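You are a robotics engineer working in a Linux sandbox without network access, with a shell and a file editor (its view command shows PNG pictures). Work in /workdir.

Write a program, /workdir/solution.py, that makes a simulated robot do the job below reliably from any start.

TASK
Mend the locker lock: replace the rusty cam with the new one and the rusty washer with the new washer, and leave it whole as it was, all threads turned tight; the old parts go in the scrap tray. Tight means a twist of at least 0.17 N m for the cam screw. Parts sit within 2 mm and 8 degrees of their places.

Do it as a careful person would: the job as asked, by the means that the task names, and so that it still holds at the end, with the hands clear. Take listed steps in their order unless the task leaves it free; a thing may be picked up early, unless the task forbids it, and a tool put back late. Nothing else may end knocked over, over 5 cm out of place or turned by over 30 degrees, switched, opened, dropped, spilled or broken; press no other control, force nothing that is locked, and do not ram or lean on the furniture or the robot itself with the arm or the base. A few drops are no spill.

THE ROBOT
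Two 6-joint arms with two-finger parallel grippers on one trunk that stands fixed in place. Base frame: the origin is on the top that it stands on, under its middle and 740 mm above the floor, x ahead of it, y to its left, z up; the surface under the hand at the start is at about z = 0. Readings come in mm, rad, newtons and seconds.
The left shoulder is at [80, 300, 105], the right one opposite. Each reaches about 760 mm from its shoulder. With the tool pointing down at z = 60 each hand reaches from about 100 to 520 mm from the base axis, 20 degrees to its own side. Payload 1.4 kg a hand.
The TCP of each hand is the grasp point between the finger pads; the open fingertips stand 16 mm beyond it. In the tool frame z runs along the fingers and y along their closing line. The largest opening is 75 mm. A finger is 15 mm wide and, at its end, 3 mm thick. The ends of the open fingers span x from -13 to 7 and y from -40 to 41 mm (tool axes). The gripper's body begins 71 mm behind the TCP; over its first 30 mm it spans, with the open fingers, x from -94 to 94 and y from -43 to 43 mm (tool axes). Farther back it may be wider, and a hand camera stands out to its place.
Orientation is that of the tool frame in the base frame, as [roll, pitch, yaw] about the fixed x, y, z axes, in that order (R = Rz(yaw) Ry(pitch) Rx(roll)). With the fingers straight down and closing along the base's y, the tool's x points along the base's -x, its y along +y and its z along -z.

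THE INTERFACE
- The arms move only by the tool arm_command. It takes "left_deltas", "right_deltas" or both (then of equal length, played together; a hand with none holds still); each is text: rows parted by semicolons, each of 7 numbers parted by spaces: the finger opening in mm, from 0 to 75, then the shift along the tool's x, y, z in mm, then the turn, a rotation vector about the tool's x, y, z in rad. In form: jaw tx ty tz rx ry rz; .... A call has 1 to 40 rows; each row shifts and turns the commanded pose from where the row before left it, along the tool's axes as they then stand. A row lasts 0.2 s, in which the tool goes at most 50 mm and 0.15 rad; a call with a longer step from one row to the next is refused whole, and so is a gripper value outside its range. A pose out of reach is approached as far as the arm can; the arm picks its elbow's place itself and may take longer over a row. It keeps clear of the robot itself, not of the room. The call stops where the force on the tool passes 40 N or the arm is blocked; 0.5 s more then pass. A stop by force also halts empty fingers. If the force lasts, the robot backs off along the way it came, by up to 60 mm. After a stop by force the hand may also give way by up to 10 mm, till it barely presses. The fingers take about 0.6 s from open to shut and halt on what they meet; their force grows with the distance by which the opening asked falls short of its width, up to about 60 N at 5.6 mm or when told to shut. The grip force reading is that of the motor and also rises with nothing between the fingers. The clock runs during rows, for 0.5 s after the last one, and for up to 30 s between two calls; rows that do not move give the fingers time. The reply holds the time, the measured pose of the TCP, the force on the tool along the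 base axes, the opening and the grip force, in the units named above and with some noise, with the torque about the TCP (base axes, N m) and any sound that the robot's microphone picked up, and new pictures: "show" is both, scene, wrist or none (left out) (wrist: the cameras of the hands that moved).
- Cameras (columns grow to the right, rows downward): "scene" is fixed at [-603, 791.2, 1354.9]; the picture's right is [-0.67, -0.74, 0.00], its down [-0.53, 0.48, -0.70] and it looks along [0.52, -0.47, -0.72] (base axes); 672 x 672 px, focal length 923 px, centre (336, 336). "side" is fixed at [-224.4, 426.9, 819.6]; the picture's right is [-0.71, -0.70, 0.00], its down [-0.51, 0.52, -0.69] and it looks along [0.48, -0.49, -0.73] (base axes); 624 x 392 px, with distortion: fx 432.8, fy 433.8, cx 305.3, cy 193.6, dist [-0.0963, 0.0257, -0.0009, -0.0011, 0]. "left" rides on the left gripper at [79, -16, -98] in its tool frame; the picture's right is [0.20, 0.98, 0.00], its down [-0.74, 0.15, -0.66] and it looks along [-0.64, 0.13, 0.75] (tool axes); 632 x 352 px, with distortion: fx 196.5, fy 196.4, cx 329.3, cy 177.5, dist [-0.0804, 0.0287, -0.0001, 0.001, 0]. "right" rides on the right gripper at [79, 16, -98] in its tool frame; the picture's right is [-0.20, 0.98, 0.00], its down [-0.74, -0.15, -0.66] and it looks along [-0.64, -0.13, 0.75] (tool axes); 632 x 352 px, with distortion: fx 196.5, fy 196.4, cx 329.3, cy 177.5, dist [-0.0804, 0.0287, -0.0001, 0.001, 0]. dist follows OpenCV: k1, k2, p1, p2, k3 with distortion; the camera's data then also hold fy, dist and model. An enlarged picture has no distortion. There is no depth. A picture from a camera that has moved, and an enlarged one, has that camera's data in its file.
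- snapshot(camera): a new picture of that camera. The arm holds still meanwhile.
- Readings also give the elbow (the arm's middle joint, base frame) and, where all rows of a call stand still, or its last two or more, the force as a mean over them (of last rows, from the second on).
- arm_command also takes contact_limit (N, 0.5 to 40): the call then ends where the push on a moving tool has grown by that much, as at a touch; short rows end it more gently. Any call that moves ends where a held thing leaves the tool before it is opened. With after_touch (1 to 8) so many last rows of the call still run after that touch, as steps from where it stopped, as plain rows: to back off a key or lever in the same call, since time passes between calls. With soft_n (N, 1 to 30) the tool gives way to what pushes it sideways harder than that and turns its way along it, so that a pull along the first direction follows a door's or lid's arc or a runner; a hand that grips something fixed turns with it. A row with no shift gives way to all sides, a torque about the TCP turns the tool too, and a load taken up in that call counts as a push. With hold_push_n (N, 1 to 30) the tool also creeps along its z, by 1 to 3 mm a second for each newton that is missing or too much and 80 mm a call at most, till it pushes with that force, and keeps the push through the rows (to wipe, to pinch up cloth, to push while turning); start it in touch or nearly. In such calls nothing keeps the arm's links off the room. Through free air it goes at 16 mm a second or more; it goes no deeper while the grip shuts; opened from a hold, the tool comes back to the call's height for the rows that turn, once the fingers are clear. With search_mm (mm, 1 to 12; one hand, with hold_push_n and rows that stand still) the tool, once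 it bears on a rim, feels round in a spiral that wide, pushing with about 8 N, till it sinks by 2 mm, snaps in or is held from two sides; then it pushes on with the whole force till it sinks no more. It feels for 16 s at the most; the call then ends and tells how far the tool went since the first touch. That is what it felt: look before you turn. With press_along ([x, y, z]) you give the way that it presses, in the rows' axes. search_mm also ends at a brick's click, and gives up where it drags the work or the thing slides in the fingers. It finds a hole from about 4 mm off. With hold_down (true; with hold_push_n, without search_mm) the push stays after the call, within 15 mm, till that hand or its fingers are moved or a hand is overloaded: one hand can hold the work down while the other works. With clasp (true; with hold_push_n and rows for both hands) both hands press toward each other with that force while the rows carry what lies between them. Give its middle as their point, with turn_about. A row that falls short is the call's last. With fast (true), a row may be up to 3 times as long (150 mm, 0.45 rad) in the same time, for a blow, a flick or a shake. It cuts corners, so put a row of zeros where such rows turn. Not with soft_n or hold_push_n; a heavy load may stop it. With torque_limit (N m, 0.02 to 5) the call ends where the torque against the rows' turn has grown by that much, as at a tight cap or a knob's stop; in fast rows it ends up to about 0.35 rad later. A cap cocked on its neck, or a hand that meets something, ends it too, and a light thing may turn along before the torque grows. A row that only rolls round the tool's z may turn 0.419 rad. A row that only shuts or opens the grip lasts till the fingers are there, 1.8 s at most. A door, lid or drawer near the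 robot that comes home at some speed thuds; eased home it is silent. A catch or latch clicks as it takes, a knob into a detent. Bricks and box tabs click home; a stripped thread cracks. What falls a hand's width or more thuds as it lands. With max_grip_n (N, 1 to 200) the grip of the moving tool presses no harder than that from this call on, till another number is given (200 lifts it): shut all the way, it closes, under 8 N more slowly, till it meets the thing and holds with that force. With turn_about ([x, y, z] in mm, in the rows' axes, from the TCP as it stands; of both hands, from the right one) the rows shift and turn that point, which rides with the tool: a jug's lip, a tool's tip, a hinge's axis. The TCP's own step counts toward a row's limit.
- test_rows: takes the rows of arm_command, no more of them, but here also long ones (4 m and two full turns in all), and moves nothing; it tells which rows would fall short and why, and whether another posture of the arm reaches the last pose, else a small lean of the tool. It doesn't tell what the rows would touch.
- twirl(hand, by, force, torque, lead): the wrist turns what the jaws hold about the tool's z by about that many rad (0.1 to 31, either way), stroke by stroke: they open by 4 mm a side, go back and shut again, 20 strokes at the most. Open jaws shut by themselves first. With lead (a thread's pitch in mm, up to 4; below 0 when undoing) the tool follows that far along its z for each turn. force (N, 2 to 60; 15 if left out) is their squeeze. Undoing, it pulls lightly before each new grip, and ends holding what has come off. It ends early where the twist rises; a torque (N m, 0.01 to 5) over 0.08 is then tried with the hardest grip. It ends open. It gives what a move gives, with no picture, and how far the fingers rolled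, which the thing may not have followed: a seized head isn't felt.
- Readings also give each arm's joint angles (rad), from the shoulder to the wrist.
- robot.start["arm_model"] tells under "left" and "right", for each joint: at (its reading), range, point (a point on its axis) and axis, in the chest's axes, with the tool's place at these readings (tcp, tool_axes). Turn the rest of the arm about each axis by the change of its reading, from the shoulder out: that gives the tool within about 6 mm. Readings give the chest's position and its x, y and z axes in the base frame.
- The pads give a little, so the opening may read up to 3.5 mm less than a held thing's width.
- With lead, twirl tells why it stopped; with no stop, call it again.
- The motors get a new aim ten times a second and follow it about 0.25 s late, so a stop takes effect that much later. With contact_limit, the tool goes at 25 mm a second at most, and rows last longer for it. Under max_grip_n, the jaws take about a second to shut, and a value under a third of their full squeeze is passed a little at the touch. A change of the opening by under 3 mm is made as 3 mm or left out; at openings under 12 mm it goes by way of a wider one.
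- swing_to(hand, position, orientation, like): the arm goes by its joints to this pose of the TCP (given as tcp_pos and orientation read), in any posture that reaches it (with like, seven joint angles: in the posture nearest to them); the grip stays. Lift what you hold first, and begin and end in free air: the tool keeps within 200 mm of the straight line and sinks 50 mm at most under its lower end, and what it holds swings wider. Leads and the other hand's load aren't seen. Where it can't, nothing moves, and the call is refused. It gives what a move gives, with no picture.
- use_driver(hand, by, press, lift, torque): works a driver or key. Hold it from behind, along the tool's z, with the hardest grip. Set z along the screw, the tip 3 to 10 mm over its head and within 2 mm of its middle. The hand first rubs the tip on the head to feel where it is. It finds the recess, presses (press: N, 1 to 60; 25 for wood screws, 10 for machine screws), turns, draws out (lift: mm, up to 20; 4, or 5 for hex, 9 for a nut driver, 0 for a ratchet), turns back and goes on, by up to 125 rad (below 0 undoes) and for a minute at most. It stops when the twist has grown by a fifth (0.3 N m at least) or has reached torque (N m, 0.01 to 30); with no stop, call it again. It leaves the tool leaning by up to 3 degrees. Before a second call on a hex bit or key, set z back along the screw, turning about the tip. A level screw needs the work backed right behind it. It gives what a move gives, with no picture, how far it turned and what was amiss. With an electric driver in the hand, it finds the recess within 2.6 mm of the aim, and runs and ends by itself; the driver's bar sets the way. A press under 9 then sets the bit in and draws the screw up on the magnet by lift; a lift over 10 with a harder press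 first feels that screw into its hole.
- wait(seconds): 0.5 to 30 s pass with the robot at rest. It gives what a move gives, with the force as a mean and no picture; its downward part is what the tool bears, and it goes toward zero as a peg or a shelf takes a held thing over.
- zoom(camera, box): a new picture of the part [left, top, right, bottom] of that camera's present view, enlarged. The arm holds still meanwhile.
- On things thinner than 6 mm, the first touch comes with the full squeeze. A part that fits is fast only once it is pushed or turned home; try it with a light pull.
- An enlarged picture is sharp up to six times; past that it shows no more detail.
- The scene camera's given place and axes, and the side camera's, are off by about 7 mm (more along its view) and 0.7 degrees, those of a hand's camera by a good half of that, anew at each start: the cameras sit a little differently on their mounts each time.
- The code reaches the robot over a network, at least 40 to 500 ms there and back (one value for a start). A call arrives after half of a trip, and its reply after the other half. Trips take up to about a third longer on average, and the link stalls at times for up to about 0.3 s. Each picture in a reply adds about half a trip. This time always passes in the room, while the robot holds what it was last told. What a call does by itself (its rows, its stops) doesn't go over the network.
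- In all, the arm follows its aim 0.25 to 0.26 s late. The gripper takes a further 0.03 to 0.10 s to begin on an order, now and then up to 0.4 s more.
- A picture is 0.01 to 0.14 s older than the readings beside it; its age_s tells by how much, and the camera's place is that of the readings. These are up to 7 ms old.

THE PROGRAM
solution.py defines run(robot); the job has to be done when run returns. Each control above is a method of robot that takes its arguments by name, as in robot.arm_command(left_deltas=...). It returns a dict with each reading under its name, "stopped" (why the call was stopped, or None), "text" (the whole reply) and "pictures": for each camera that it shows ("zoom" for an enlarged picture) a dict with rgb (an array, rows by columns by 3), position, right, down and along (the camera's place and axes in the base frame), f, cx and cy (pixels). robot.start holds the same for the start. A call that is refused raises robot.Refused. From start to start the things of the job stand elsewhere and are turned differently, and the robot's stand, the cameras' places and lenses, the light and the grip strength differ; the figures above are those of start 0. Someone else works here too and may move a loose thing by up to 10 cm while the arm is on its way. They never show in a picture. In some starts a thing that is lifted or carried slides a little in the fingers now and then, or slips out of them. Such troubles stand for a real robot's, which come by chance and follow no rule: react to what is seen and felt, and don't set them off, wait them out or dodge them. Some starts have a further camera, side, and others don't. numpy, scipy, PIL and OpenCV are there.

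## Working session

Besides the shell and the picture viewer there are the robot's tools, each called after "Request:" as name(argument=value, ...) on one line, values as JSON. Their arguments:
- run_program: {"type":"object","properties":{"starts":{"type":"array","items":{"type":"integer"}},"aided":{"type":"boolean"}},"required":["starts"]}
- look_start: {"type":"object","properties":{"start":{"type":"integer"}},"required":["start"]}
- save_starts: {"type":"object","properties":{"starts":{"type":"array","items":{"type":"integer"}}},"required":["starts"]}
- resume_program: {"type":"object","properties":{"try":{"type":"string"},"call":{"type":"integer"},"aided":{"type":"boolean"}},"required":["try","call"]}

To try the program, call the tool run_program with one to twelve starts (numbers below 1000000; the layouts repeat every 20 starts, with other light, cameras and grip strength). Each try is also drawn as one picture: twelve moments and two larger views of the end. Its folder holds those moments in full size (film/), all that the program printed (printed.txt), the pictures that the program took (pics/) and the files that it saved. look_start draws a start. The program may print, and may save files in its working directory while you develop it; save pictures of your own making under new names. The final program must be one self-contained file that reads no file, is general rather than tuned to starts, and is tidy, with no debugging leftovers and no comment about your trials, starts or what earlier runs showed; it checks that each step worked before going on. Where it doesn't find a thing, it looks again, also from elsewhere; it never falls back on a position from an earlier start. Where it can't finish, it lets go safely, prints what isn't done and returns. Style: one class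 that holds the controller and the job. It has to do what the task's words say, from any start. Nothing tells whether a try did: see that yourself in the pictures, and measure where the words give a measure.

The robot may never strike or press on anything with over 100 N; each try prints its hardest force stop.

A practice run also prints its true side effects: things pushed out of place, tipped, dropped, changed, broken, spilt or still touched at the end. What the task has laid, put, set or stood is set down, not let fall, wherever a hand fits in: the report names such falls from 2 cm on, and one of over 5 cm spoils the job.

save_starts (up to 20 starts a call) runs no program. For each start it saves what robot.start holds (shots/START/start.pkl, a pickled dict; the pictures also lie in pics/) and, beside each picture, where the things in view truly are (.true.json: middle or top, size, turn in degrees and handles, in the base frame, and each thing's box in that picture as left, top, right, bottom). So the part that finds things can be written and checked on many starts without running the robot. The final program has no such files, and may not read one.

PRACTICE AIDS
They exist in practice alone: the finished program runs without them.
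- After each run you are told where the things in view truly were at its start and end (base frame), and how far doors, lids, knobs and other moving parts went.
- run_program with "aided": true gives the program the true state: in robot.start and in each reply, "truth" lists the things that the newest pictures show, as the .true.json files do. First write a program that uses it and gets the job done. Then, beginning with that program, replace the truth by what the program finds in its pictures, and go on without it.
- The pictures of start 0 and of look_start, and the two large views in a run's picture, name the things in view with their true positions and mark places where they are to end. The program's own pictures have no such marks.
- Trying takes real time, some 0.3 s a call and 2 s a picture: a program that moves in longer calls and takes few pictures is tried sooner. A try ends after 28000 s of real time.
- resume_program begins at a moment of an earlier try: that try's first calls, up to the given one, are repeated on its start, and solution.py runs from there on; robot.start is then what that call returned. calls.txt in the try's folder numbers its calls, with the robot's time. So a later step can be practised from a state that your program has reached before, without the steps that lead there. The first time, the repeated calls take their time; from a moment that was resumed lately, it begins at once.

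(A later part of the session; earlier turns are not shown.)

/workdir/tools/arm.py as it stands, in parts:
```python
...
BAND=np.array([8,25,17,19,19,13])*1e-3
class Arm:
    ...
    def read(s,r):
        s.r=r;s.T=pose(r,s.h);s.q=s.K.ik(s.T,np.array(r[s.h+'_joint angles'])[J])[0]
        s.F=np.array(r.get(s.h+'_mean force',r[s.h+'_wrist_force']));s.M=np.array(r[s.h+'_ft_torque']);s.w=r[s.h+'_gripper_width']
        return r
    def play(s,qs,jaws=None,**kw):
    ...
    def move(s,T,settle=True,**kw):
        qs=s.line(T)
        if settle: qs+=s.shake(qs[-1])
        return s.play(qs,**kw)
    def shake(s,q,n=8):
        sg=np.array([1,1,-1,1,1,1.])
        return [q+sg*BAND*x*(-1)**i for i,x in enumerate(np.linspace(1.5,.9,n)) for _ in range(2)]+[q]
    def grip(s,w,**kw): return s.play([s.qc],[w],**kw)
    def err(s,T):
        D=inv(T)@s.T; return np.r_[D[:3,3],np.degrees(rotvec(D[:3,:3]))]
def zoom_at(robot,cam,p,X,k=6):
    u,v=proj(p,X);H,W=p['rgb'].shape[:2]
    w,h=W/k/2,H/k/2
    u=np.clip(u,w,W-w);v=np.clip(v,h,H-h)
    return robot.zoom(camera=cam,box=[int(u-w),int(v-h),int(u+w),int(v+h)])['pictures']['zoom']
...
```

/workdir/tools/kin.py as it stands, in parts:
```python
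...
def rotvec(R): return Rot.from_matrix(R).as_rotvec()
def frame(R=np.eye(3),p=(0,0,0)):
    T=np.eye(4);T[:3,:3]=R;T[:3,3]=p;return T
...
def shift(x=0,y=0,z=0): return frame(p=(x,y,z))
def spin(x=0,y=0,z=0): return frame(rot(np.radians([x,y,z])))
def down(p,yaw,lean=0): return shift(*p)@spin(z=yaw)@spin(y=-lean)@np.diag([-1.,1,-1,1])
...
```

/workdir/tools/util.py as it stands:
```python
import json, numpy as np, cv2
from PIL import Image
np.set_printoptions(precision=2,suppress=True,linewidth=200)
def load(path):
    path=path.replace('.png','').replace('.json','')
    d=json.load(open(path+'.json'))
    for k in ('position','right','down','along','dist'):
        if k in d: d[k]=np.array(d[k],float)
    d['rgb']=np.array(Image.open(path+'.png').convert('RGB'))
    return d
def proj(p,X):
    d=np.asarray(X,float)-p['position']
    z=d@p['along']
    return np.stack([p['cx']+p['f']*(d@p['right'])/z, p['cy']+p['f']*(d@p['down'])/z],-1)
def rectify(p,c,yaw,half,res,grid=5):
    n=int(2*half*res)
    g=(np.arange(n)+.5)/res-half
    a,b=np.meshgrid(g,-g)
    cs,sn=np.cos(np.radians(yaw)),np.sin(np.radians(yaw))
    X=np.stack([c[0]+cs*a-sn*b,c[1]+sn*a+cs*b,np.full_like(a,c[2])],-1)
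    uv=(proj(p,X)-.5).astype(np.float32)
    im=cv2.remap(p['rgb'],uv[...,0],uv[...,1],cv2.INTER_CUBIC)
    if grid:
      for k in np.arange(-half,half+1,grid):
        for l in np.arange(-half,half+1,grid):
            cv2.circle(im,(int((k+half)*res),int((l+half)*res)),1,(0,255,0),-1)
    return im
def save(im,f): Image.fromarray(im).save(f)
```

View /workdir/pics/m.png

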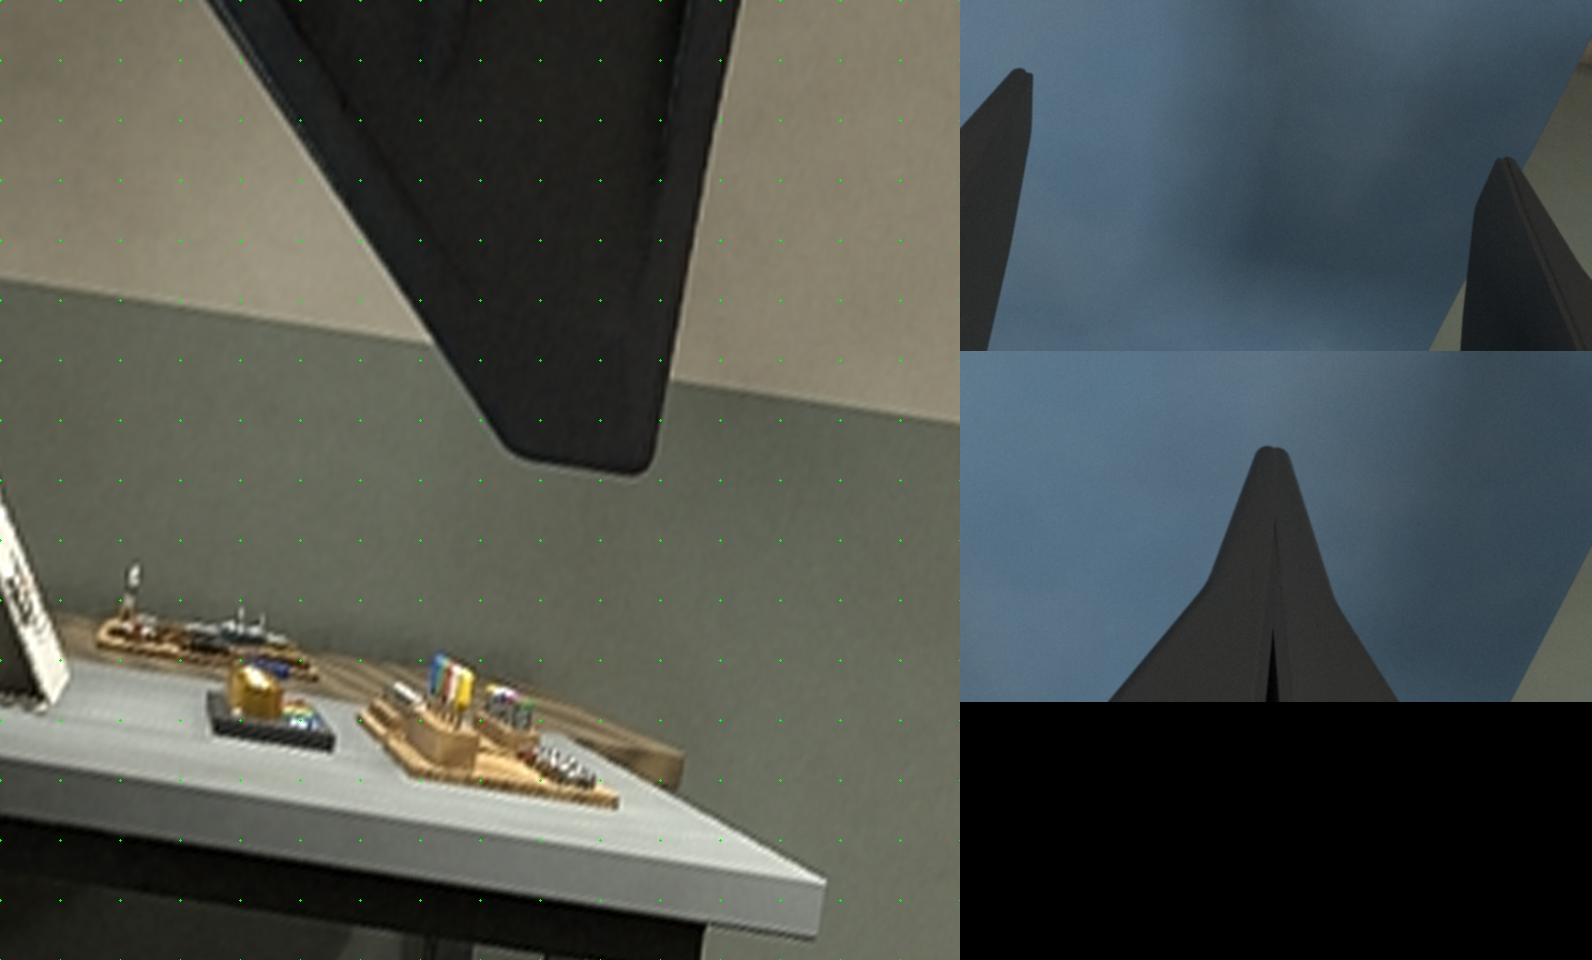

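```bash
cd /workdir; cat > tools/vis.py <<'EOF'
from util import *; from kin import *
from types import SimpleNamespace as NS
def view(pic,T=None):
    if T is None: T=frame(Rot.from_matrix(np.c_[pic['right'],pic['down'],pic['along']]).as_matrix(),pic['position'])
    return NS(rgb=pic['rgb'],img=cv2.GaussianBlur(pic['rgb'].astype(np.float32),(0,0),.8),T=T,f=pic['f'],c=np.array([pic['cx'],pic['cy']]))
def apply(T,P): return np.asarray(P,float)@T[:3,:3].T+T[:3,3]
def project(v,P):
    Q=apply(inv(v.T),P); return v.c+v.f*Q[...,:2]/np.maximum(Q[...,2:],1)
def sample(img,uv):
    m=(uv-.5).astype(np.float32).reshape(uv.shape[0],-1,2)
    o=cv2.remap(img,m,None,cv2.INTER_LINEAR,borderMode=cv2.BORDER_REPLICATE)
    return o.reshape(uv.shape[:-1]+img.shape[2:])
def arc(r,a0=0,a1=360,c=(0,0),n=None):
    a=np.radians(np.linspace(a0,a1,n or max(4,int(abs(a1-a0)/7.5))+1)); return np.c_[np.cos(a),np.sin(a)]*r+c
def rect(x0,x1,y0,y1): return np.array([[x0,y0],[x1,y0],[x1,y1],[x0,y1],[x0,y0]],float)
def edges(poly,z,step=.8,side=0,margin=.3):
    """rows: point(3), tangent(3), side flag"""
    out=[];carry=step/2
    poly=np.asarray(poly,float)
    if poly.shape[1]==2: poly=np.c_[poly,np.full(len(poly),z)]
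    for a,b in zip(poly[:-1],poly[1:]):
        L=np.linalg.norm(b-a)
        if L<1e-6: continue
        n=max(1,int(round(L/step)))
        for s in (np.arange(n)+.5)/n: out.append([*(a+s*(b-a)),*((b-a)/L),side])
    return np.array(out)
def plate(polys,top,bottom,step=.8):
    return np.vstack([edges(p,top,step) for p in polys]+[edges(p,bottom,step,1) for p in polys])
def washer_outline():
    q=np.vstack([[[14.5,-1.5],[14.5,1.5]],arc(15.96,5.4,84.6)])
    return np.vstack([q@rot([0,0,k*np.pi/2])[:2,:2].T for k in range(4)]+[q[:1]])
def cam_outline(r=3.,y=4.):
    pts=np.vstack([arc(12,0,360),arc(r,0,360,(33-r,y),n=25),arc(r,0,360,(33-r,-y),n=25)]).astype(np.float32)
    h=cv2.convexHull(pts)[:,0].astype(float);return np.vstack([h,h[:1]])
HOLE=rect(-4.8,4.8,-4.8,4.8)[::-1]
WASHER=plate([washer_outline(),HOLE],0,-3)
CAM=plate([cam_outline(),HOLE],0,-3)
def lift(M,z): M=M.copy();M[:,2]+=z;return M
def hidden(v,T,P,solids):
    """solids: list of (3D points in world) convex hulls"""
    uv=project(v,apply(T,P));out=np.zeros(len(P),bool)
    for S in solids:
        h=cv2.convexHull(project(v,S).astype(np.float32))[:,0]
        d=np.roll(h,-1,0)-h
        n=np.c_[d[:,1],-d[:,0]]/(np.linalg.norm(d,axis=1)[:,None]+1e-9)
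        out|=(np.einsum('ijk,jk->ij',uv[:,None]-h,n)<2).all(1)
    return out
def facing(v,T,M):
    eye=apply(inv(T),v.T[:3,3]);e=eye-M[:,:3];e/=np.linalg.norm(e,axis=1)[:,None]
    return (M[:,6]==0)|((M[:,4]*e[:,0]-M[:,3]*e[:,1])>.12)
def measure(v,T,M,reach):
    P=apply(T,M[:,:3]);uv=project(v,P);t=project(v,P+M[:,3:6]@T[:3,:3].T*.1)-uv
    t/=np.linalg.norm(t,axis=1)[:,None]+1e-9;n=np.c_[t[:,1],-t[:,0]]
    s=np.linspace(-reach-2,reach+2,int(4*reach)+9);ds=s[1]-s[0]
    g=uv[:,None,None]+s[None,:,None,None]*n[:,None,None]+np.array([-1.5,0,1.5])[None,None,:,None]*t[:,None,None]
    prof=sample(v.img,g).mean(2)
    grad=np.linalg.norm(prof[:,4:]-prof[:,:-4],axis=2)/(4*ds)
    grad/=np.sqrt(prof.mean((1,2))+10)[:,None]/10
    s=s[2:-2]
    peak=np.zeros_like(grad,bool);peak[:,1:-1]=(grad[:,1:-1]>=grad[:,:-2])&(grad[:,1:-1]>=grad[:,2:])
    val=peak*grad/(grad+6)*np.exp(-.5*(s/(.7*reach))**2)
    k=np.clip(val.argmax(1),1,len(s)-2);i=np.arange(len(k))
    a,b,c=grad[i,k-1],grad[i,k],grad[i,k+1]
    off=s[k]+ds*np.clip(.5*(a-c)/np.minimum(a-2*b+c,-1e-6),-1,1)
    H,W=v.img.shape[:2];ok=(uv[:,0]>3)&(uv[:,0]<W-3)&(uv[:,1]>3)&(uv[:,1]<H-3)
    w=ok*peak[i,k]*b**2/(b**2+16)
    return P,uv,n,off,w,ok
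def fit(v,T,M,visible=None,sig=(8,8,8,5,5,8),reaches=(12,10,8,6,5,4,3,3,2.5),prior=None):
    T0=T if prior is None else prior;sig=np.r_[sig[:3],np.radians(sig[3:])]
    for reach in reaches:
        m=facing(v,T,M)
        if visible is not None: m&=visible(T)
        P,uv,n,off,w,ok=measure(v,T,M[m],reach)
        Q=apply(inv(v.T),P)
        g=np.c_[n,-(n*Q[:,:2]).sum(1)/Q[:,2]]*(v.f/Q[:,2:])
        g=g@v.T[:3,:3].T@T[:3,:3]
        A=np.c_[g,np.cross(M[m,:3],g)]
        D=inv(T)@T0;e0=np.r_[D[:3,3],rotvec(D[:3,:3])]
        x=np.zeros(6)
        for k in (.6,.4,.3,.25):
            r=off-A@x;ww=w/(1+(r/(k*reach))**2)**2/max(1,reach/3)**2
            x=np.linalg.solve(A.T@(A*ww[:,None])+np.diag(1/sig**2),A.T@(ww*off)+e0/sig**2)
        T=T@frame(rot(x[3:]),x[:3])
    r=off-A@x
    good=w*np.exp(-.5*(r/1.0)**2)
    return NS(T=T,score=good.sum()/max(1,ok.sum()),n=int(ok.sum()),uv=uv,good=good,found=uv+n*off[:,None],rms=np.sqrt((ww*r*r).sum()/(ww.sum()+1e-9)),cov=np.linalg.inv(A.T@(A*ww[:,None])+np.diag(1/sig**2)))
def draw(v,*fits,k=2):
    im=cv2.resize(v.rgb,None,fx=k,fy=k,interpolation=cv2.INTER_CUBIC)
    for f in fits:
        for (x,y),g in zip(f.uv,f.good): cv2.circle(im,(int(x*k),int(y*k)),1,(0,255,0) if g>.4 else (255,0,255),-1)
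    return im
def coarse(v,T,M,radius,yaws=(0,),depths=(0,),visible=None,keep=3):
    """slide the projected edges over the picture"""
    d=np.linalg.norm(T[:3,3]-v.T[:3,3]);k=min(1,2.2/(v.f/d))
    img=cv2.GaussianBlur(cv2.resize(np.log(v.img+12),None,fx=k,fy=k,interpolation=cv2.INTER_AREA),(0,0),1.)
    gx=cv2.Sobel(img,cv2.CV_32F,1,0)/8;gy=cv2.Sobel(img,cv2.CV_32F,0,1)/8
    R=int(radius*v.f/d*k)+1;pad=2*R+2;maps=[]
    for a in np.arange(8)*np.pi/8:
        g=np.linalg.norm(gx*np.cos(a)+gy*np.sin(a),axis=2);o=np.linalg.norm(gy*np.cos(a)-gx*np.sin(a),axis=2)
        g=np.maximum(g-.7*o,0);maps.append(np.pad(g/(g+.06),pad))
    out=[];ray=(T[:3,3]-v.T[:3,3])/d;H,W=img.shape[:2]
    for yaw in yaws:
      for dd in depths:
        Tk=shift(*(ray*dd))@T@spin(z=yaw);m=facing(v,Tk,M)
        if visible is not None: m&=visible(Tk)
        P=apply(Tk,M[m,:3]);uv=project(v,P);t=project(v,P+M[m,3:6]@Tk[:3,:3].T*.1)-uv
        b=np.round((np.arctan2(t[:,1],t[:,0])+np.pi/2)/(np.pi/8)).astype(int)%8
        ij=np.floor(uv*k).astype(int);acc=np.zeros((2*R+1,2*R+1),np.float32)
        for (x,y),bb in zip(ij,b):
            if -R<=x<W+R and -R<=y<H+R: acc+=maps[bb][y+pad-R:y+pad+R+1,x+pad-R:x+pad+R+1]
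        y,x=np.unravel_index(acc.argmax(),acc.shape)
        z=apply(inv(v.T),Tk[:3,3])[2]
        out.append((acc.max()/len(P),shift(*(v.T[:3,:2]@[x-R,y-R]/k*z/v.f))@Tk))
    out.sort(key=lambda o:-o[0]);return [o[1] for o in out[:keep]]
def prism(poly,z0,z1): return np.vstack([np.c_[poly,np.full(len(poly),z)] for z in (z0,z1)])
def finger_solids(G,w):
    out=[]
    for s in (1,-1):
        prof=[(7.5,16.5,3.5),(-6,16.5,3.5),(7.5,-8,9),(-28,-8,9),(7.5,-70,45),(-80,-70,45)]
        for part in (prof[:4],prof[2:]):
            out.append(apply(G,[(x,s*(w/2+y),z) for x,z,t in part for y in (-.5,t)]))
    return out
EOF
cat > /tmp/t1.py <<'EOF'
import sys,pickle,time; sys.path.insert(0,'tools')
from vis import *
L=pickle.load(open('runs/007_start5/log.pkl','rb'))
A=lift(CAM,60);B=lift(WASHER,57);A=A[np.abs(A[:,:2]).max(1)>5];B=B[np.abs(B[:,:2]).max(1)>5]
M=lift(np.vstack([A,B]),-60);ims=[]
for l in L[4:]:
    v=view(l['pic']);T=shift(300,-190,60)@spin(z=90)
    def vis(T):
        m=~hidden(v,T,M[:,:3],finger_solids(l['T'],l['w'])+[apply(T,prism(arc(7.5),0,1.2)),apply(T,prism(arc(5),0,5))])
        m[len(A):]&=~hidden(v,T,M[len(A):,:3],[apply(T,prism(cam_outline(),0,-3))])
        return m
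    t=time.time()
    fs=[fit(v,T,M,vis) for T in coarse(v,T,M,25,(-5,0,5),(-12,0,12),vis)]
    f=max(fs,key=lambda f:f.score)
    D=f.T@spin(z=-90)
    print(l['tag'].ljust(7),D[:3,3],np.degrees(rotvec(D[:3,:3])),'%.2f %.2f'%(f.score,f.rms),l['T'][:3,3],'%.2f'%(time.time()-t),np.sqrt(np.diag(f.cov))*[1,1,1,57,57,57])
    ims.append(draw(v,f,k=1))
save(np.vstack([np.hstack(ims[i:i+3]) for i in (0,13,16)]),'pics/m.png')
EOF
python3 /tmp/t1.py
```

```text
shake   [ 299.87 -173.46   55.86] [ 2.46 -4.5   2.61] 0.79 0.21 [ 318.7 -208.6   69.9] 0.37 [0.41 0.16 0.62 0.54 0.36 0.23]
j0+1    [ 299.88 -174.44   55.6 ] [ 2.74 -4.46  2.21] 0.82 0.22 [ 319.2 -207.7   70.9] 0.35 [0.33 0.12 0.51 0.41 0.29 0.18]
j0-1    [ 299.6  -173.59   55.76] [ 2.44 -4.53  2.74] 0.82 0.20 [ 318.1 -208.6   69.4] 0.34 [0.42 0.17 0.63 0.56 0.38 0.25]
j1+1    [ 299.62 -173.72   55.77] [ 2.61 -4.44  2.8 ] 0.83 0.21 [ 318.3 -208.5   69. ] 0.34 [0.4  0.16 0.62 0.56 0.38 0.24]
j1-1    [ 299.67 -173.53   56.  ] [ 2.5  -4.37  2.7 ] 0.80 0.22 [ 318.3 -208.2   69.9] 0.33 [0.43 0.17 0.66 0.58 0.38 0.24]
j2+1    [ 299.66 -173.52   55.89] [ 2.64 -4.36  2.7 ] 0.79 0.21 [ 318.2 -208.3   69.7] 0.36 [0.43 0.17 0.65 0.59 0.39 0.25]
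j2-1    [ 299.85 -174.31   55.79] [ 2.65 -4.3   2.69] 0.79 0.22 [ 320.5 -208.6   70.6] 0.35 [0.49 0.19 0.76 0.67 0.42 0.27]
j3+1    [ 299.73 -174.38   55.77] [ 2.52 -4.21  2.64] 0.80 0.22 [ 320.3 -208.7   70.1] 0.34 [0.48 0.19 0.74 0.66 0.42 0.26]
j3-1    [ 299.7  -174.06   55.8 ] [ 2.52 -4.37  2.66] 0.80 0.22 [ 320.3 -208.2   70.1] 0.32 [0.48 0.18 0.74 0.67 0.42 0.27]
j4+1    [ 299.75 -174.05   55.62] [ 2.5  -4.6   2.58] 0.80 0.21 [ 320.4 -208.5   70.1] 0.34 [0.48 0.18 0.75 0.67 0.42 0.27]
j4-1    [ 299.71 -173.73   55.88] [ 2.61 -4.41  2.69] 0.79 0.21 [ 320.4 -208.1   70.1] 0.35 [0.47 0.18 0.73 0.68 0.44 0.27]
j5+1    [ 299.72 -173.75   55.97] [ 2.76 -4.14  2.95] 0.76 0.23 [ 319.8 -208.5   70.4] 0.36 [0.48 0.2  0.76 0.67 0.41 0.26]
j5-1    [ 299.31 -173.63   55.95] [ 2.45 -4.45  2.56] 0.80 0.21 [ 320.6 -207.3   70.4] 0.35 [0.48 0.17 0.73 0.67 0.42 0.25]
yaw60   [ 302.8  -175.89   54.4 ] [ 2.51 -4.73  2.42] 0.86 0.22 [ 306.  -219.6   70. ] 0.23 [0.27 0.3  0.69 0.55 0.41 0.34]
yaw30   [ 305.22 -179.23   53.67] [ 1.91 -4.98  2.03] 0.92 0.20 [ 287.4 -221.7   72.4] 0.19 [0.03 0.14 0.24 0.3  0.39 0.26]
yaw0    [ 306.71 -184.33   53.72] [ 1.6  -5.24  2.23] 0.92 0.19 [ 271.2 -213.6   75.4] 0.23 [0.04 0.06 0.14 0.34 0.38 0.23]
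yaw-30  [ 306.52 -188.1    54.84] [ 1.07 -5.12  2.13] 0.90 0.18 [ 259.4 -198.6   78.7] 0.25 [0.07 0.06 0.21 0.42 0.34 0.16]
yaw120  [ 295.09 -174.92   57.6 ] [ 2.84 -4.18  2.33] 0.86 0.20 [ 320.2 -206.7   58.9] 0.30 [0.14 0.03 0.14 0.16 0.12 0.09]
lean    [ 301.4  -177.8    64.64] [ 1.69 -5.93  2.15] 0.80 0.22 [ 314.2 -210.6   58.7] 0.25 [0.3  0.13 0.17 0.16 0.11 0.22]
```

View /workdir/pics/m.png

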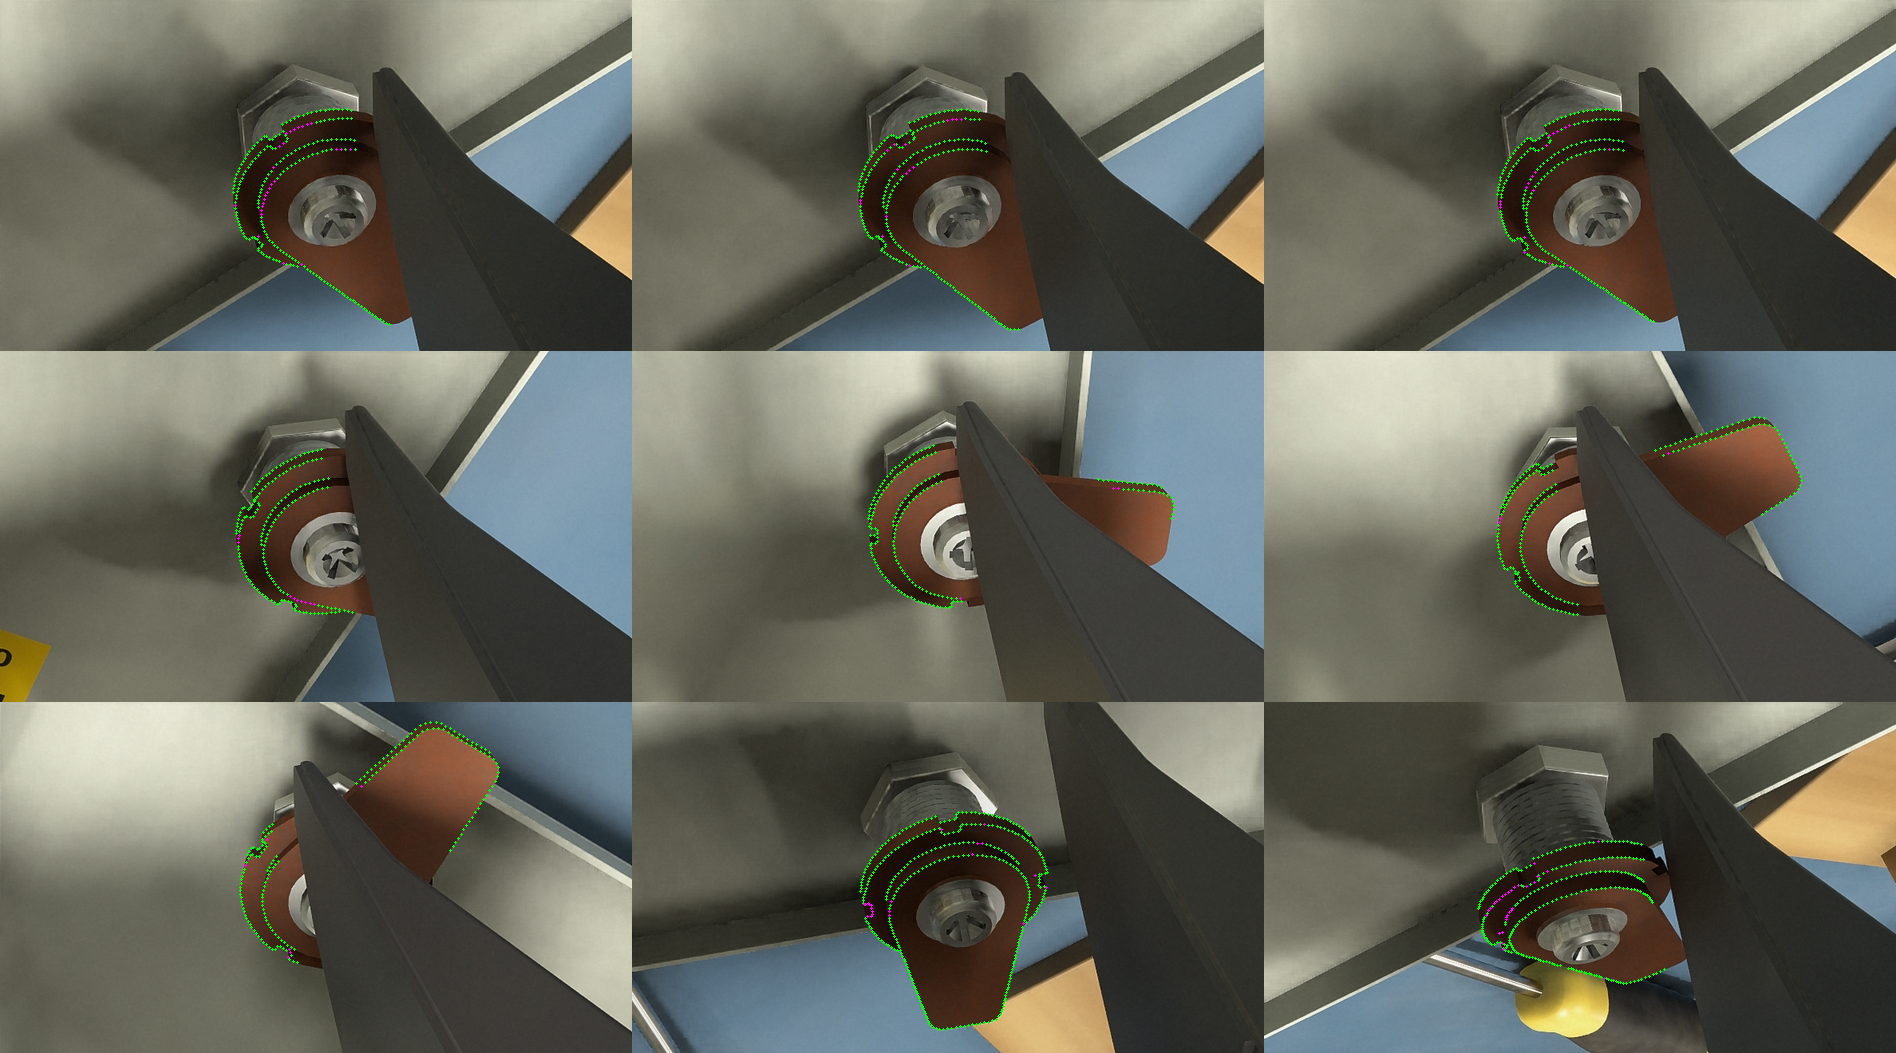

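```bash
cd /workdir; cat > solution.py <<'EOF'
import sys,pickle; sys.path.insert(0,'/workdir/tools')
from arm import *
def run(robot):
    log=[]
    for h in ('left','right'):
        A=Arm(robot,h);p=robot.start['pictures'][h]
        for w in (60,24):
            A.grip(w)
            log.append(dict(h=h,T=A.T.copy(),w=A.w,pic=zoom_at(robot,h,p,(A.T@[3,0,8,1])[:3],4.5 if w>30 else 6)))
        for T in (down([380,280 if h=='left' else -280,140],10),down([382,281 if h=='left' else -281,140],10)):
            r=A.read(robot.swing_to(hand=h,position=T[:3,3].tolist(),orientation=Rot.from_matrix(T[:3,:3]).as_euler('xyz').tolist()))
            print(r['time_s'],A.err(T),r['stopped'],r['text'][-60:] if h=='x' else '')
            A.Tc=T;A.qc=A.K.ik(T,A.q)[0];A.play(A.shake(A.qc));print(A.r['time_s'],A.err(T))
    pickle.dump(log,open('log.pkl','wb'))
EOF
```

```text
(no output)
```

Request:
run_program(starts=[1,2,3])

```text
start 1: the program ran to its end; ended at 27 s after 16 calls; force stops 0; side effects: none; picture: runs/008_start1/film.png
truly, at the start (base frame, mm): new washer middle [225.0, -40.0, 2.0], turned 34.0 degrees; new cam middle [197.0, 133.0, 18.0], turned -108.0 degrees; rusty cam middle [300.0, -79.0, 58.0], turned -90.0 degrees; scrap tray top [379.0, 275.0, 4.0], turned -86.0 degrees; red scrap tray middle [379.0, 275.0, 15.0], turned -86.0 degrees; cross screwdriver middle [390.0, 47.0, 15.0], turned -97.0 degrees; spares board middle [210.0, 92.0, 10.0], turned -108.0 degrees; leaflet middle [609.0, -64.0, 133.0], turned -84.0 degrees
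truly, at the end (base frame, mm): new washer middle [225.0, -40.0, 2.0], turned 34.0 degrees; new cam middle [197.0, 133.0, 18.0], turned -108.0 degrees; cam screw middle [300.0, -90.0, 57.0], turned -90.0 degrees; rusty cam middle [300.0, -79.0, 58.0], turned -90.0 degrees; rusty washer middle [300.0, -90.0, 55.0], turned -90.0 degrees; scrap tray top [379.0, 275.0, 4.0], turned -86.0 degrees; red scrap tray middle [379.0, 275.0, 15.0], turned -86.0 degrees; cross screwdriver middle [390.0, 47.0, 15.0], turned -97.0 degrees; spares board middle [210.0, 92.0, 10.0], turned -108.0 degrees; leaflet middle [609.0, -64.0, 133.0], turned -84.0 degrees
4.2 [-8.12 -1.74  7.2   1.13 -0.15  1.83] None 
8.4 [ 0.1   0.02  1.4   0.02  0.17 -0.  ]
9.4 [ 2.12  0.07  1.5   0.02  0.29 -0.12] None 
13.5 [ 0.01  0.51  1.9  -0.09  0.29 -0.  ]
17.6 [-8.56  1.33  5.5  -0.77 -0.41  1.71] None 
21.7 [ 0.05 -0.3   1.9  -0.02  0.4  -0.  ]
22.7 [ 1.88  0.84  2.   -0.02  0.4   0.11] None 
26.8 [ 0.03 -0.2   2.2  -0.02  0.4  -0.  ]

start 2: the program ran to its end; ended at 31 s after 16 calls; force stops 0; side effects: none; picture: runs/008_start2/film.png
truly, at the start (base frame, mm): new washer middle [187.0, 15.0, 2.0], turned 136.0 degrees; new cam middle [258.0, -76.0, 18.0], turned -104.0 degrees; cam screw middle [300.0, -190.0, 57.0], turned -90.0 degrees; rusty cam middle [300.0, -179.0, 58.0], turned -90.0 degrees; rusty washer middle [300.0, -190.0, 55.0], turned -90.0 degrees; scrap tray top [248.0, 168.0, 4.0], turned -59.0 degrees; leaflet middle [579.0, -312.0, 133.0], turned -76.0 degrees; red scrap tray middle [248.0, 168.0, 15.0], turned -59.0 degrees; cross screwdriver middle [385.0, -96.0, 15.0], turned -86.0 degrees; spares board middle [274.0, -116.0, 10.0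], turned -104.0 degrees
truly, at the end (base frame, mm): new washer middle [187.0, 15.0, 2.0], turned 136.0 degrees; new cam middle [258.0, -76.0, 18.0], turned -104.0 degrees; cam screw middle [300.0, -190.0, 57.0], turned -90.0 degrees; rusty cam middle [300.0, -179.0, 58.0], turned -90.0 degrees; rusty washer middle [300.0, -190.0, 55.0], turned -90.0 degrees; scrap tray top [248.0, 168.0, 4.0], turned -59.0 degrees; leaflet middle [579.0, -312.0, 133.0], turned -76.0 degrees; red scrap tray middle [248.0, 168.0, 15.0], turned -59.0 degrees; cross screwdriver middle [385.0, -96.0, 15.0], turned -86.0 degrees; spares board middle [274.0, -116.0, 10.0], turned -104.0 degrees
5.0 [-8.7  -0.21  6.4   1.19 -0.38  1.89] None 
9.5 [ 0.89  0.16  3.1  -0.02  0.52  0.11]
10.6 [ 3.2   0.26  3.2  -0.09  0.57 -0.  ] None 
15.0 [ 0.36  0.27  2.4  -0.09  0.29 -0.12]
20.5 [-7.43  1.84  4.6  -0.71 -0.41  2.11] None 
24.8 [ 1.95  0.45  1.2  -0.21  0.29  0.11]
26.0 [ 3.52  1.33  0.9  -0.21  0.29  0.17] None 
30.4 [ 1.04 -0.12 -0.1   0.03  0.11  0.11]

start 3: the program ran to its end; ended at 23 s after 16 calls; force stops 0; side effects: none; picture: runs/008_start3/film.png
truly, at the start (base frame, mm): new washer middle [187.0, 101.0, 2.0], turned -68.0 degrees; new cam middle [268.0, 174.0, 18.0], turned -98.0 degrees; cam screw middle [300.0, -40.0, 57.0], turned -90.0 degrees; rusty cam middle [300.0, -29.0, 58.0], turned -90.0 degrees; rusty washer middle [300.0, -40.0, 55.0], turned -90.0 degrees; scrap tray top [301.0, 326.0, 4.0], turned -69.0 degrees; red scrap tray middle [301.0, 326.0, 15.0], turned -69.0 degrees; leaflet middle [574.0, -256.0, 133.0], turned -97.0 degrees; spares board middle [288.0, 137.0, 10.0], turned -98.0 degrees; cross screwdriver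 middle [383.0, 75.0, 15.0], turned -89.0 degrees
truly, at the end (base frame, mm): new washer middle [187.0, 101.0, 2.0], turned -68.0 degrees; new cam middle [268.0, 174.0, 18.0], turned -98.0 degrees; cam screw middle [300.0, -40.0, 57.0], turned -90.0 degrees; rusty cam middle [300.0, -29.0, 58.0], turned -90.0 degrees; rusty washer middle [300.0, -40.0, 55.0], turned -90.0 degrees; scrap tray top [301.0, 326.0, 4.0], turned -69.0 degrees; red scrap tray middle [301.0, 326.0, 15.0], turned -69.0 degrees; leaflet middle [574.0, -256.0, 133.0], turned -97.0 degrees; spares board middle [288.0, 137.0, 10.0], turned -98.0 degrees; cross screwdriver middle [383.0, 75.0, 15.0], turned -89.0 degrees
2.8 [-9.23 -0.61  6.2   1.3  -0.5   1.49] None 
6.7 [ 0.45 -0.23  1.1  -0.02  0.17 -0.  ]
7.5 [ 2.4  -0.39  1.2  -0.02  0.17 -0.12] None 
11.4 [ 0.87 -0.35  2.1  -0.21  0.34 -0.  ]
14.3 [-9.56  2.38  6.8  -0.89 -0.3   1.83] None 
18.3 [-0.36  0.34  0.9   0.02  0.11  0.23]
19.1 [1.48 1.38 1.   0.02 0.23 0.23] None 
23.0 [-0.66  0.29  1.7   0.09  0.4  -0.  ]
```

```bash
cd /workdir; python3 - <<'EOF'
import sys,pickle,glob; sys.path.insert(0,'tools')
from vis import *
ims=[]
for R in sorted(glob.glob('runs/*'))[-3:]:
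    for l in pickle.load(open(R+'/log.pkl','rb')):
        if l['w']<30: continue
        v=view(l['pic']);im=v.rgb.copy()
        for s in(1,-1):
            for q in project(v,apply(l['T'],[(7,s*l['w']/2,0),(6.6,s*l['w']/2,15.2),(-5.5,s*l['w']/2,16),(-20,s*l['w']/2,0)])): cv2.circle(im,tuple(q.astype(int).tolist()),2,(255,255,0),-1)
        ims.append(im)
save(np.vstack([np.hstack(ims[i:i+2]) for i in (0,2,4)]),'pics/m.png')
EOF
```

```text
(no output)
```

View /workdir/pics/m.png

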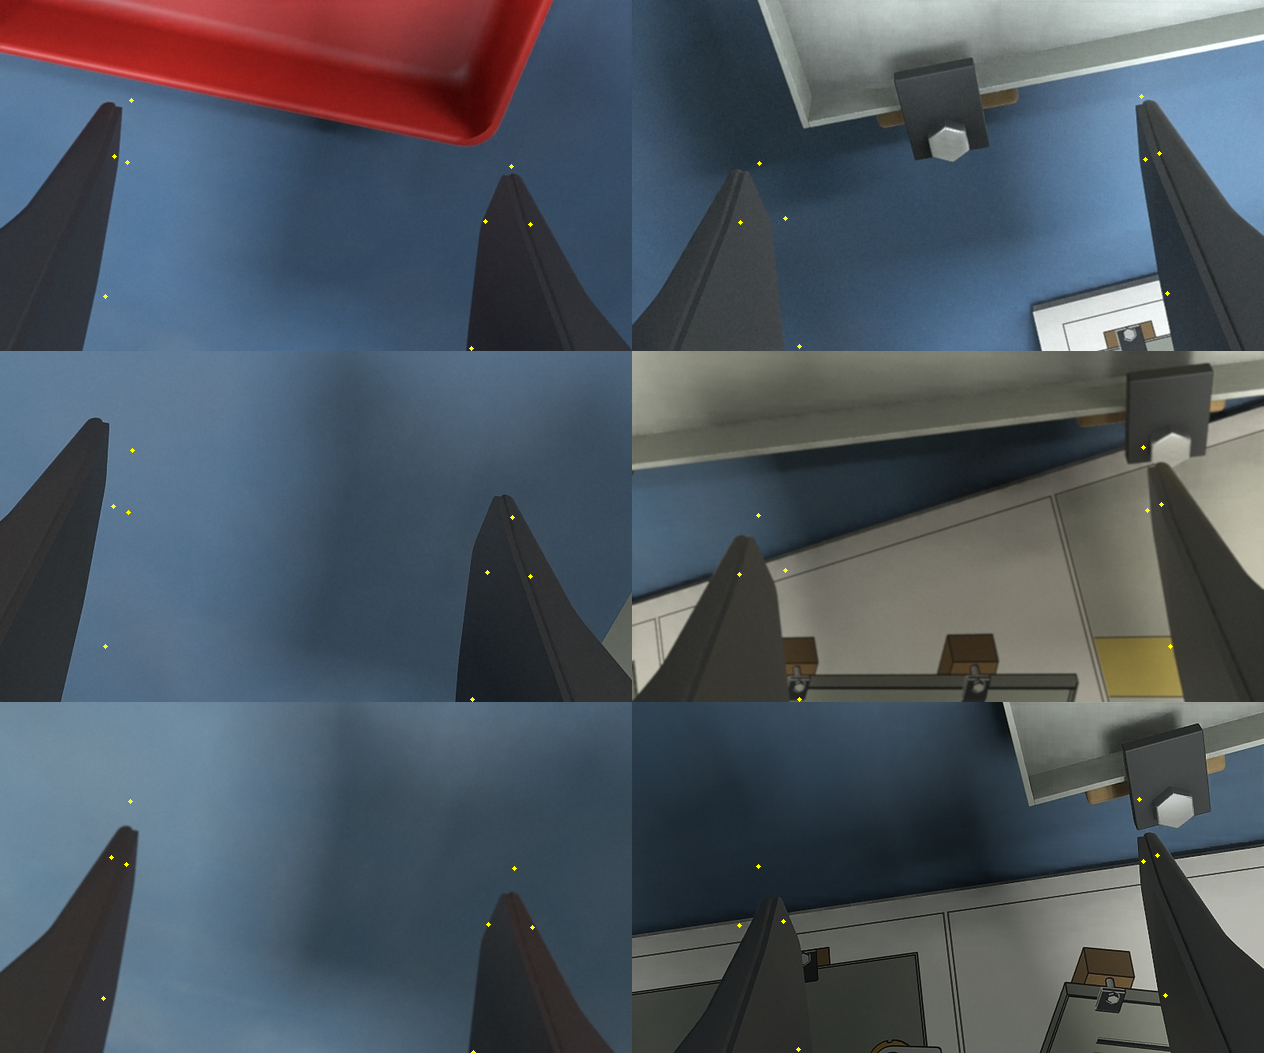

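```bash
cd /workdir; cat > /tmp/t2.py <<'EOF'
import sys,pickle,glob; sys.path.insert(0,'tools')
from vis import *
from scipy.optimize import least_squares
def fing(w,p,side):
    x2,k,t0,t1,ya,xo,g,ze=p;out=[]
    for s in (1,-1):
        y=s*(w/2+g)
        if w/2-s*side*16>9:
            out+=[edges([(4.5,y,ze),(x2+1.2,y,ze)],0,.7),edges([(x2-k*1.5,y,14.5),(x2-k*16,y,0)],0,1.5)]
        out+=[edges([(6.6,y+s*(ya-.45),15.2),(6.6,y+s*(ya+.45),15.2)],0,.15),edges([(7,y+s*(t0+t1*2),13),(7+xo,y+s*(t0+t1*17),-2)],0,1)]
    return np.vstack(out)
D=[]
for R in sorted(glob.glob('runs/008*')):
    L=pickle.load(open(R+'/log.pkl','rb'))
    for i in (0,2):
        D.append(dict(l=L[i:i+2],v=[view(l['pic'],inv(l['T'])@view(l['pic']).T) for l in L[i:i+2]],side=1 if L[i]['h']=='right' else -1))
p=np.array([-5.5,.9,2.6,.2,1.5,0,0,16])
sig=(9,9,9,.3,.3,.3)
for d in D:
    M=fing(d['l'][0]['w'],p,d['side'])
    d['T']=max([fit(d['v'][0],T,M,sig=sig) for T in coarse(d['v'][0],np.eye(4),M,12,(0,),(-6,-3,0,3,6))],key=lambda f:f.score).T
for reach in (10,8,6,4,3,2.5,2.5):
    obs=[]
    for d in D:
        for l,v in zip(d['l'],d['v']):
            M=fing(l['w'],p,d['side']);P,uv,n,off,w,ok=measure(v,d['T'],M,reach);obs.append((uv+n*off[:,None],n,w))
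    def res(x):
        r=[];k=0
        for i,d in enumerate(D):
            T=frame(rot(x[11+6*i:14+6*i]/100),x[8+6*i:11+6*i]);r.append(x[11+6*i:14+6*i]/.5)
            for l,v in zip(d['l'],d['v']):
                M=fing(l['w'],x[:8],d['side']);u,n,w=obs[k];k+=1
                r.append((np.sum((project(v,apply(T,M[:,:3]))-u)*n,1)*w) if len(M)==len(u) else np.ones(len(u))*5)
        r.append([(x[7]-16)*3,x[5]*3,x[6]*1])
        return np.concatenate(r)
    # keep the point count fixed
    import vis
    def edges(poly,z,step):
        a,b=np.array(poly,float);n={.7:12,1.5:14,.15:6,1:15}[step]
        return np.array([[*(a+s*(b-a)),*((b-a)/np.linalg.norm(b-a)),0] for s in (np.arange(n)+.5)/n])
    if reach==10: continue
    x0=np.r_[p,np.concatenate([np.r_[d['T'][:3,3],rotvec(d['T'][:3,:3])*100] for d in D])]
    x=least_squares(res,x0,loss='soft_l1',f_scale=.5).x;p=x[:8]
    for i,d in enumerate(D): d['T']=frame(rot(x[11+6*i:14+6*i]/100),x[8+6*i:11+6*i])
    print(p,np.sqrt(np.mean(res(x)**2)))
ims=[]
for d in D:
    fs=[fit(v,d['T'],fing(l['w'],p,d['side']),sig=sig,reaches=(4,3,3)) for l,v in zip(d['l'],d['v'])]
    print(d['T'][:3,3],np.degrees(rotvec(d['T'][:3,:3])),[(f.T[:3,3],round(f.score,2)) for f in fs],[l['w'] for l in d['l']])
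    ims.append(np.hstack([draw(v,f,k=1) for v,f in zip(d['v'],fs)]))
save(np.vstack(ims[2:4]),'pics/m.png')
EOF
python3 /tmp/t2.py
```

```text
[-3.27  0.88  2.6   0.17 14.33  0.12  0.1  14.83] 0.4513562318498395
[ -3.19   0.9    2.62   0.17 887.7    0.12   0.1   14.85] 0.3629730038332705
[ -4.18   0.9    2.84   0.17 797.51   0.13   0.09  15.99] 0.313322077173918
[   -4.24     0.89     2.84     0.17 -4787.38     0.13     0.1     16.  ] 0.2986096339740341
[   -4.25     0.89     2.84     0.17 -9574.81     0.13     0.1     16.  ] 0.29760494105084784
[   -4.24     0.89     2.84     0.17 19149.7      0.13     0.1     16.  ] 0.2972556401771368
[-1.29 -1.16 -1.33] [0.03 0.04 0.45] [(array([-1.25, -1.24, -1.12]), np.float64(0.97)), (array([-1.44, -1.13, -1.28]), np.float64(0.94))] [59.9, 24.1]
[ 0.27 -1.21 -2.65] [ 0.08 -0.05  0.32] [(array([ 0.33, -1.22, -2.67]), np.float64(0.9)), (array([ 0.15, -1.23, -2.46]), np.float64(0.86))] [59.9, 24.1]
[ 2.71 -3.99  1.26] [-0.55 -0.04  0.15] [(array([ 2.71, -3.96,  1.21]), np.float64(0.98)), (array([ 2.83, -4.01,  1.02]), np.float64(0.96))] [60.0, 24.0]
[-0.5  -0.22 -5.17] [ 0.17  0.06 -0.05] [(array([-0.53, -0.22, -5.14]), np.float64(0.93)), (array([-0.38, -0.19, -5.46]), np.float64(0.86))] [60.0, 24.0]
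[-7.47  1.2   3.31] [-0.01  0.02  0.12] [(array([-7.52,  1.17,  3.36]), np.float64(0.96)), (array([-7.41,  1.2 ,  3.16]), np.float64(0.92))] [60.1, 24.1]
[-9.7  -0.14  4.31] [ 0.23 -0.07  0.45] [(array([-9.69, -0.18,  4.2 ]), np.float64(0.87)), (array([-9.65, -0.12,  4.32]), np.float64(0.79))] [60.1, 24.1]
```

View /workdir/pics/m.png

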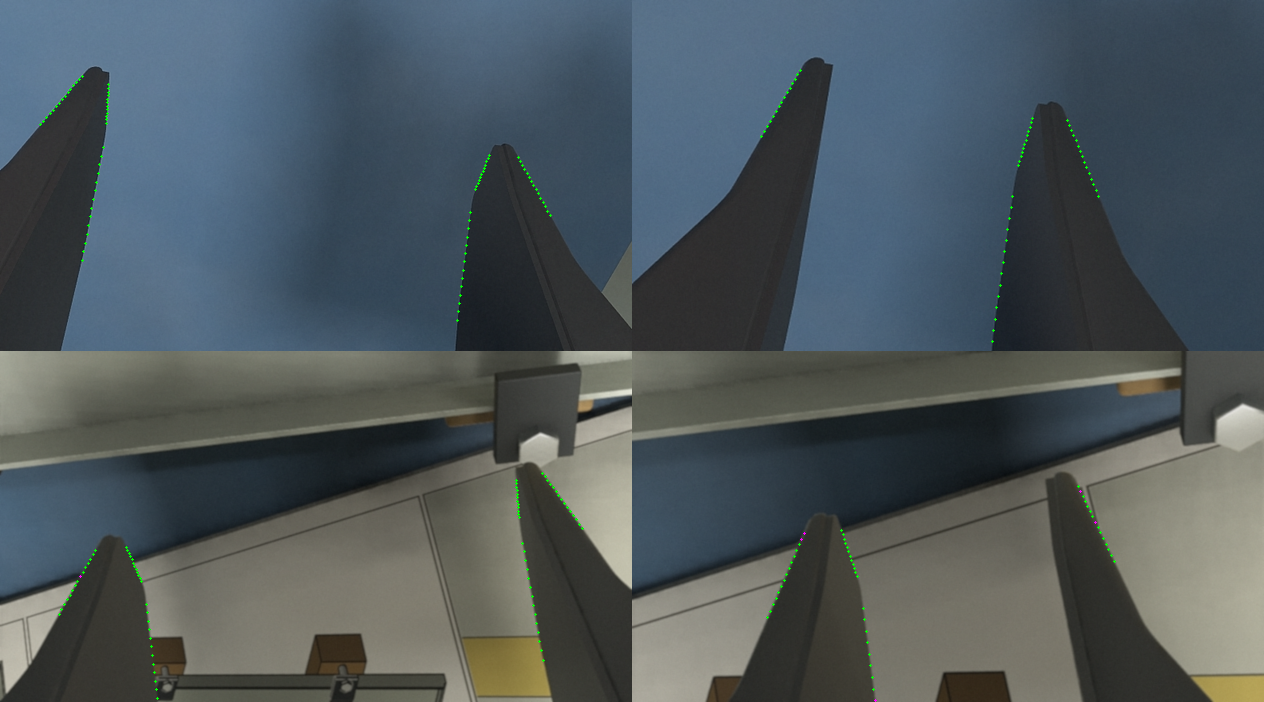

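```bash
cd /workdir; cat > solution.py <<'EOF'
import sys,pickle; sys.path.insert(0,'/workdir/tools')
from arm import *
def run(robot):
    log=[];A=Arm(robot,'right')
    T=down([300,-120,120],70);A.move(T)
    A.read(robot.swing_to(hand='right',position=T[:3,3].tolist(),orientation=Rot.from_matrix(T[:3,:3]).as_euler('xyz').tolist()))
    A.play(A.shake(A.qc))
    rng=np.random.default_rng(0)
    for n in (1,2):
      for it in range(60):
        q=A.q.copy();q0=A.K.ik(T,q)[0]
        s=np.where(np.abs(q-q0)>.01,np.sign(q0-q),rng.choice([-1,1],6))
        a=s*BAND*rng.uniform(.7,2.4 if n==1 else 1.8,6)
        A.play([q+a]*n+[q])
        log.append((n,a,A.q-q))
    pickle.dump(log,open('log.pkl','wb'))
EOF
```

```text
(no output)
```

Request:
run_program(starts=[1])

```text
start 1: the program ran to its end; ended at 166 s after 123 calls; force stops 0; side effects: none; picture: runs/009_start1/film.png
truly, at the start (base frame, mm): new washer middle [225.0, -40.0, 2.0], turned 34.0 degrees; new cam middle [197.0, 133.0, 18.0], turned -108.0 degrees; rusty cam middle [300.0, -79.0, 58.0], turned -90.0 degrees; scrap tray top [379.0, 275.0, 4.0], turned -86.0 degrees; red scrap tray middle [379.0, 275.0, 15.0], turned -86.0 degrees; cross screwdriver middle [390.0, 47.0, 15.0], turned -97.0 degrees; spares board middle [210.0, 92.0, 10.0], turned -108.0 degrees; leaflet middle [609.0, -64.0, 133.0], turned -84.0 degrees
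truly, at the end (base frame, mm): new washer middle [225.0, -40.0, 2.0], turned 34.0 degrees; new cam middle [197.0, 133.0, 18.0], turned -108.0 degrees; cam screw middle [300.0, -90.0, 57.0], turned -90.0 degrees; rusty cam middle [300.0, -79.0, 58.0], turned -90.0 degrees; rusty washer middle [300.0, -90.0, 55.0], turned -90.0 degrees; scrap tray top [379.0, 275.0, 4.0], turned -86.0 degrees; red scrap tray middle [379.0, 275.0, 15.0], turned -86.0 degrees; cross screwdriver middle [390.0, 47.0, 15.0], turned -97.0 degrees; spares board middle [210.0, 92.0, 10.0], turned -108.0 degrees; leaflet middle [609.0, -64.0, 133.0], turned -84.0 degrees
```

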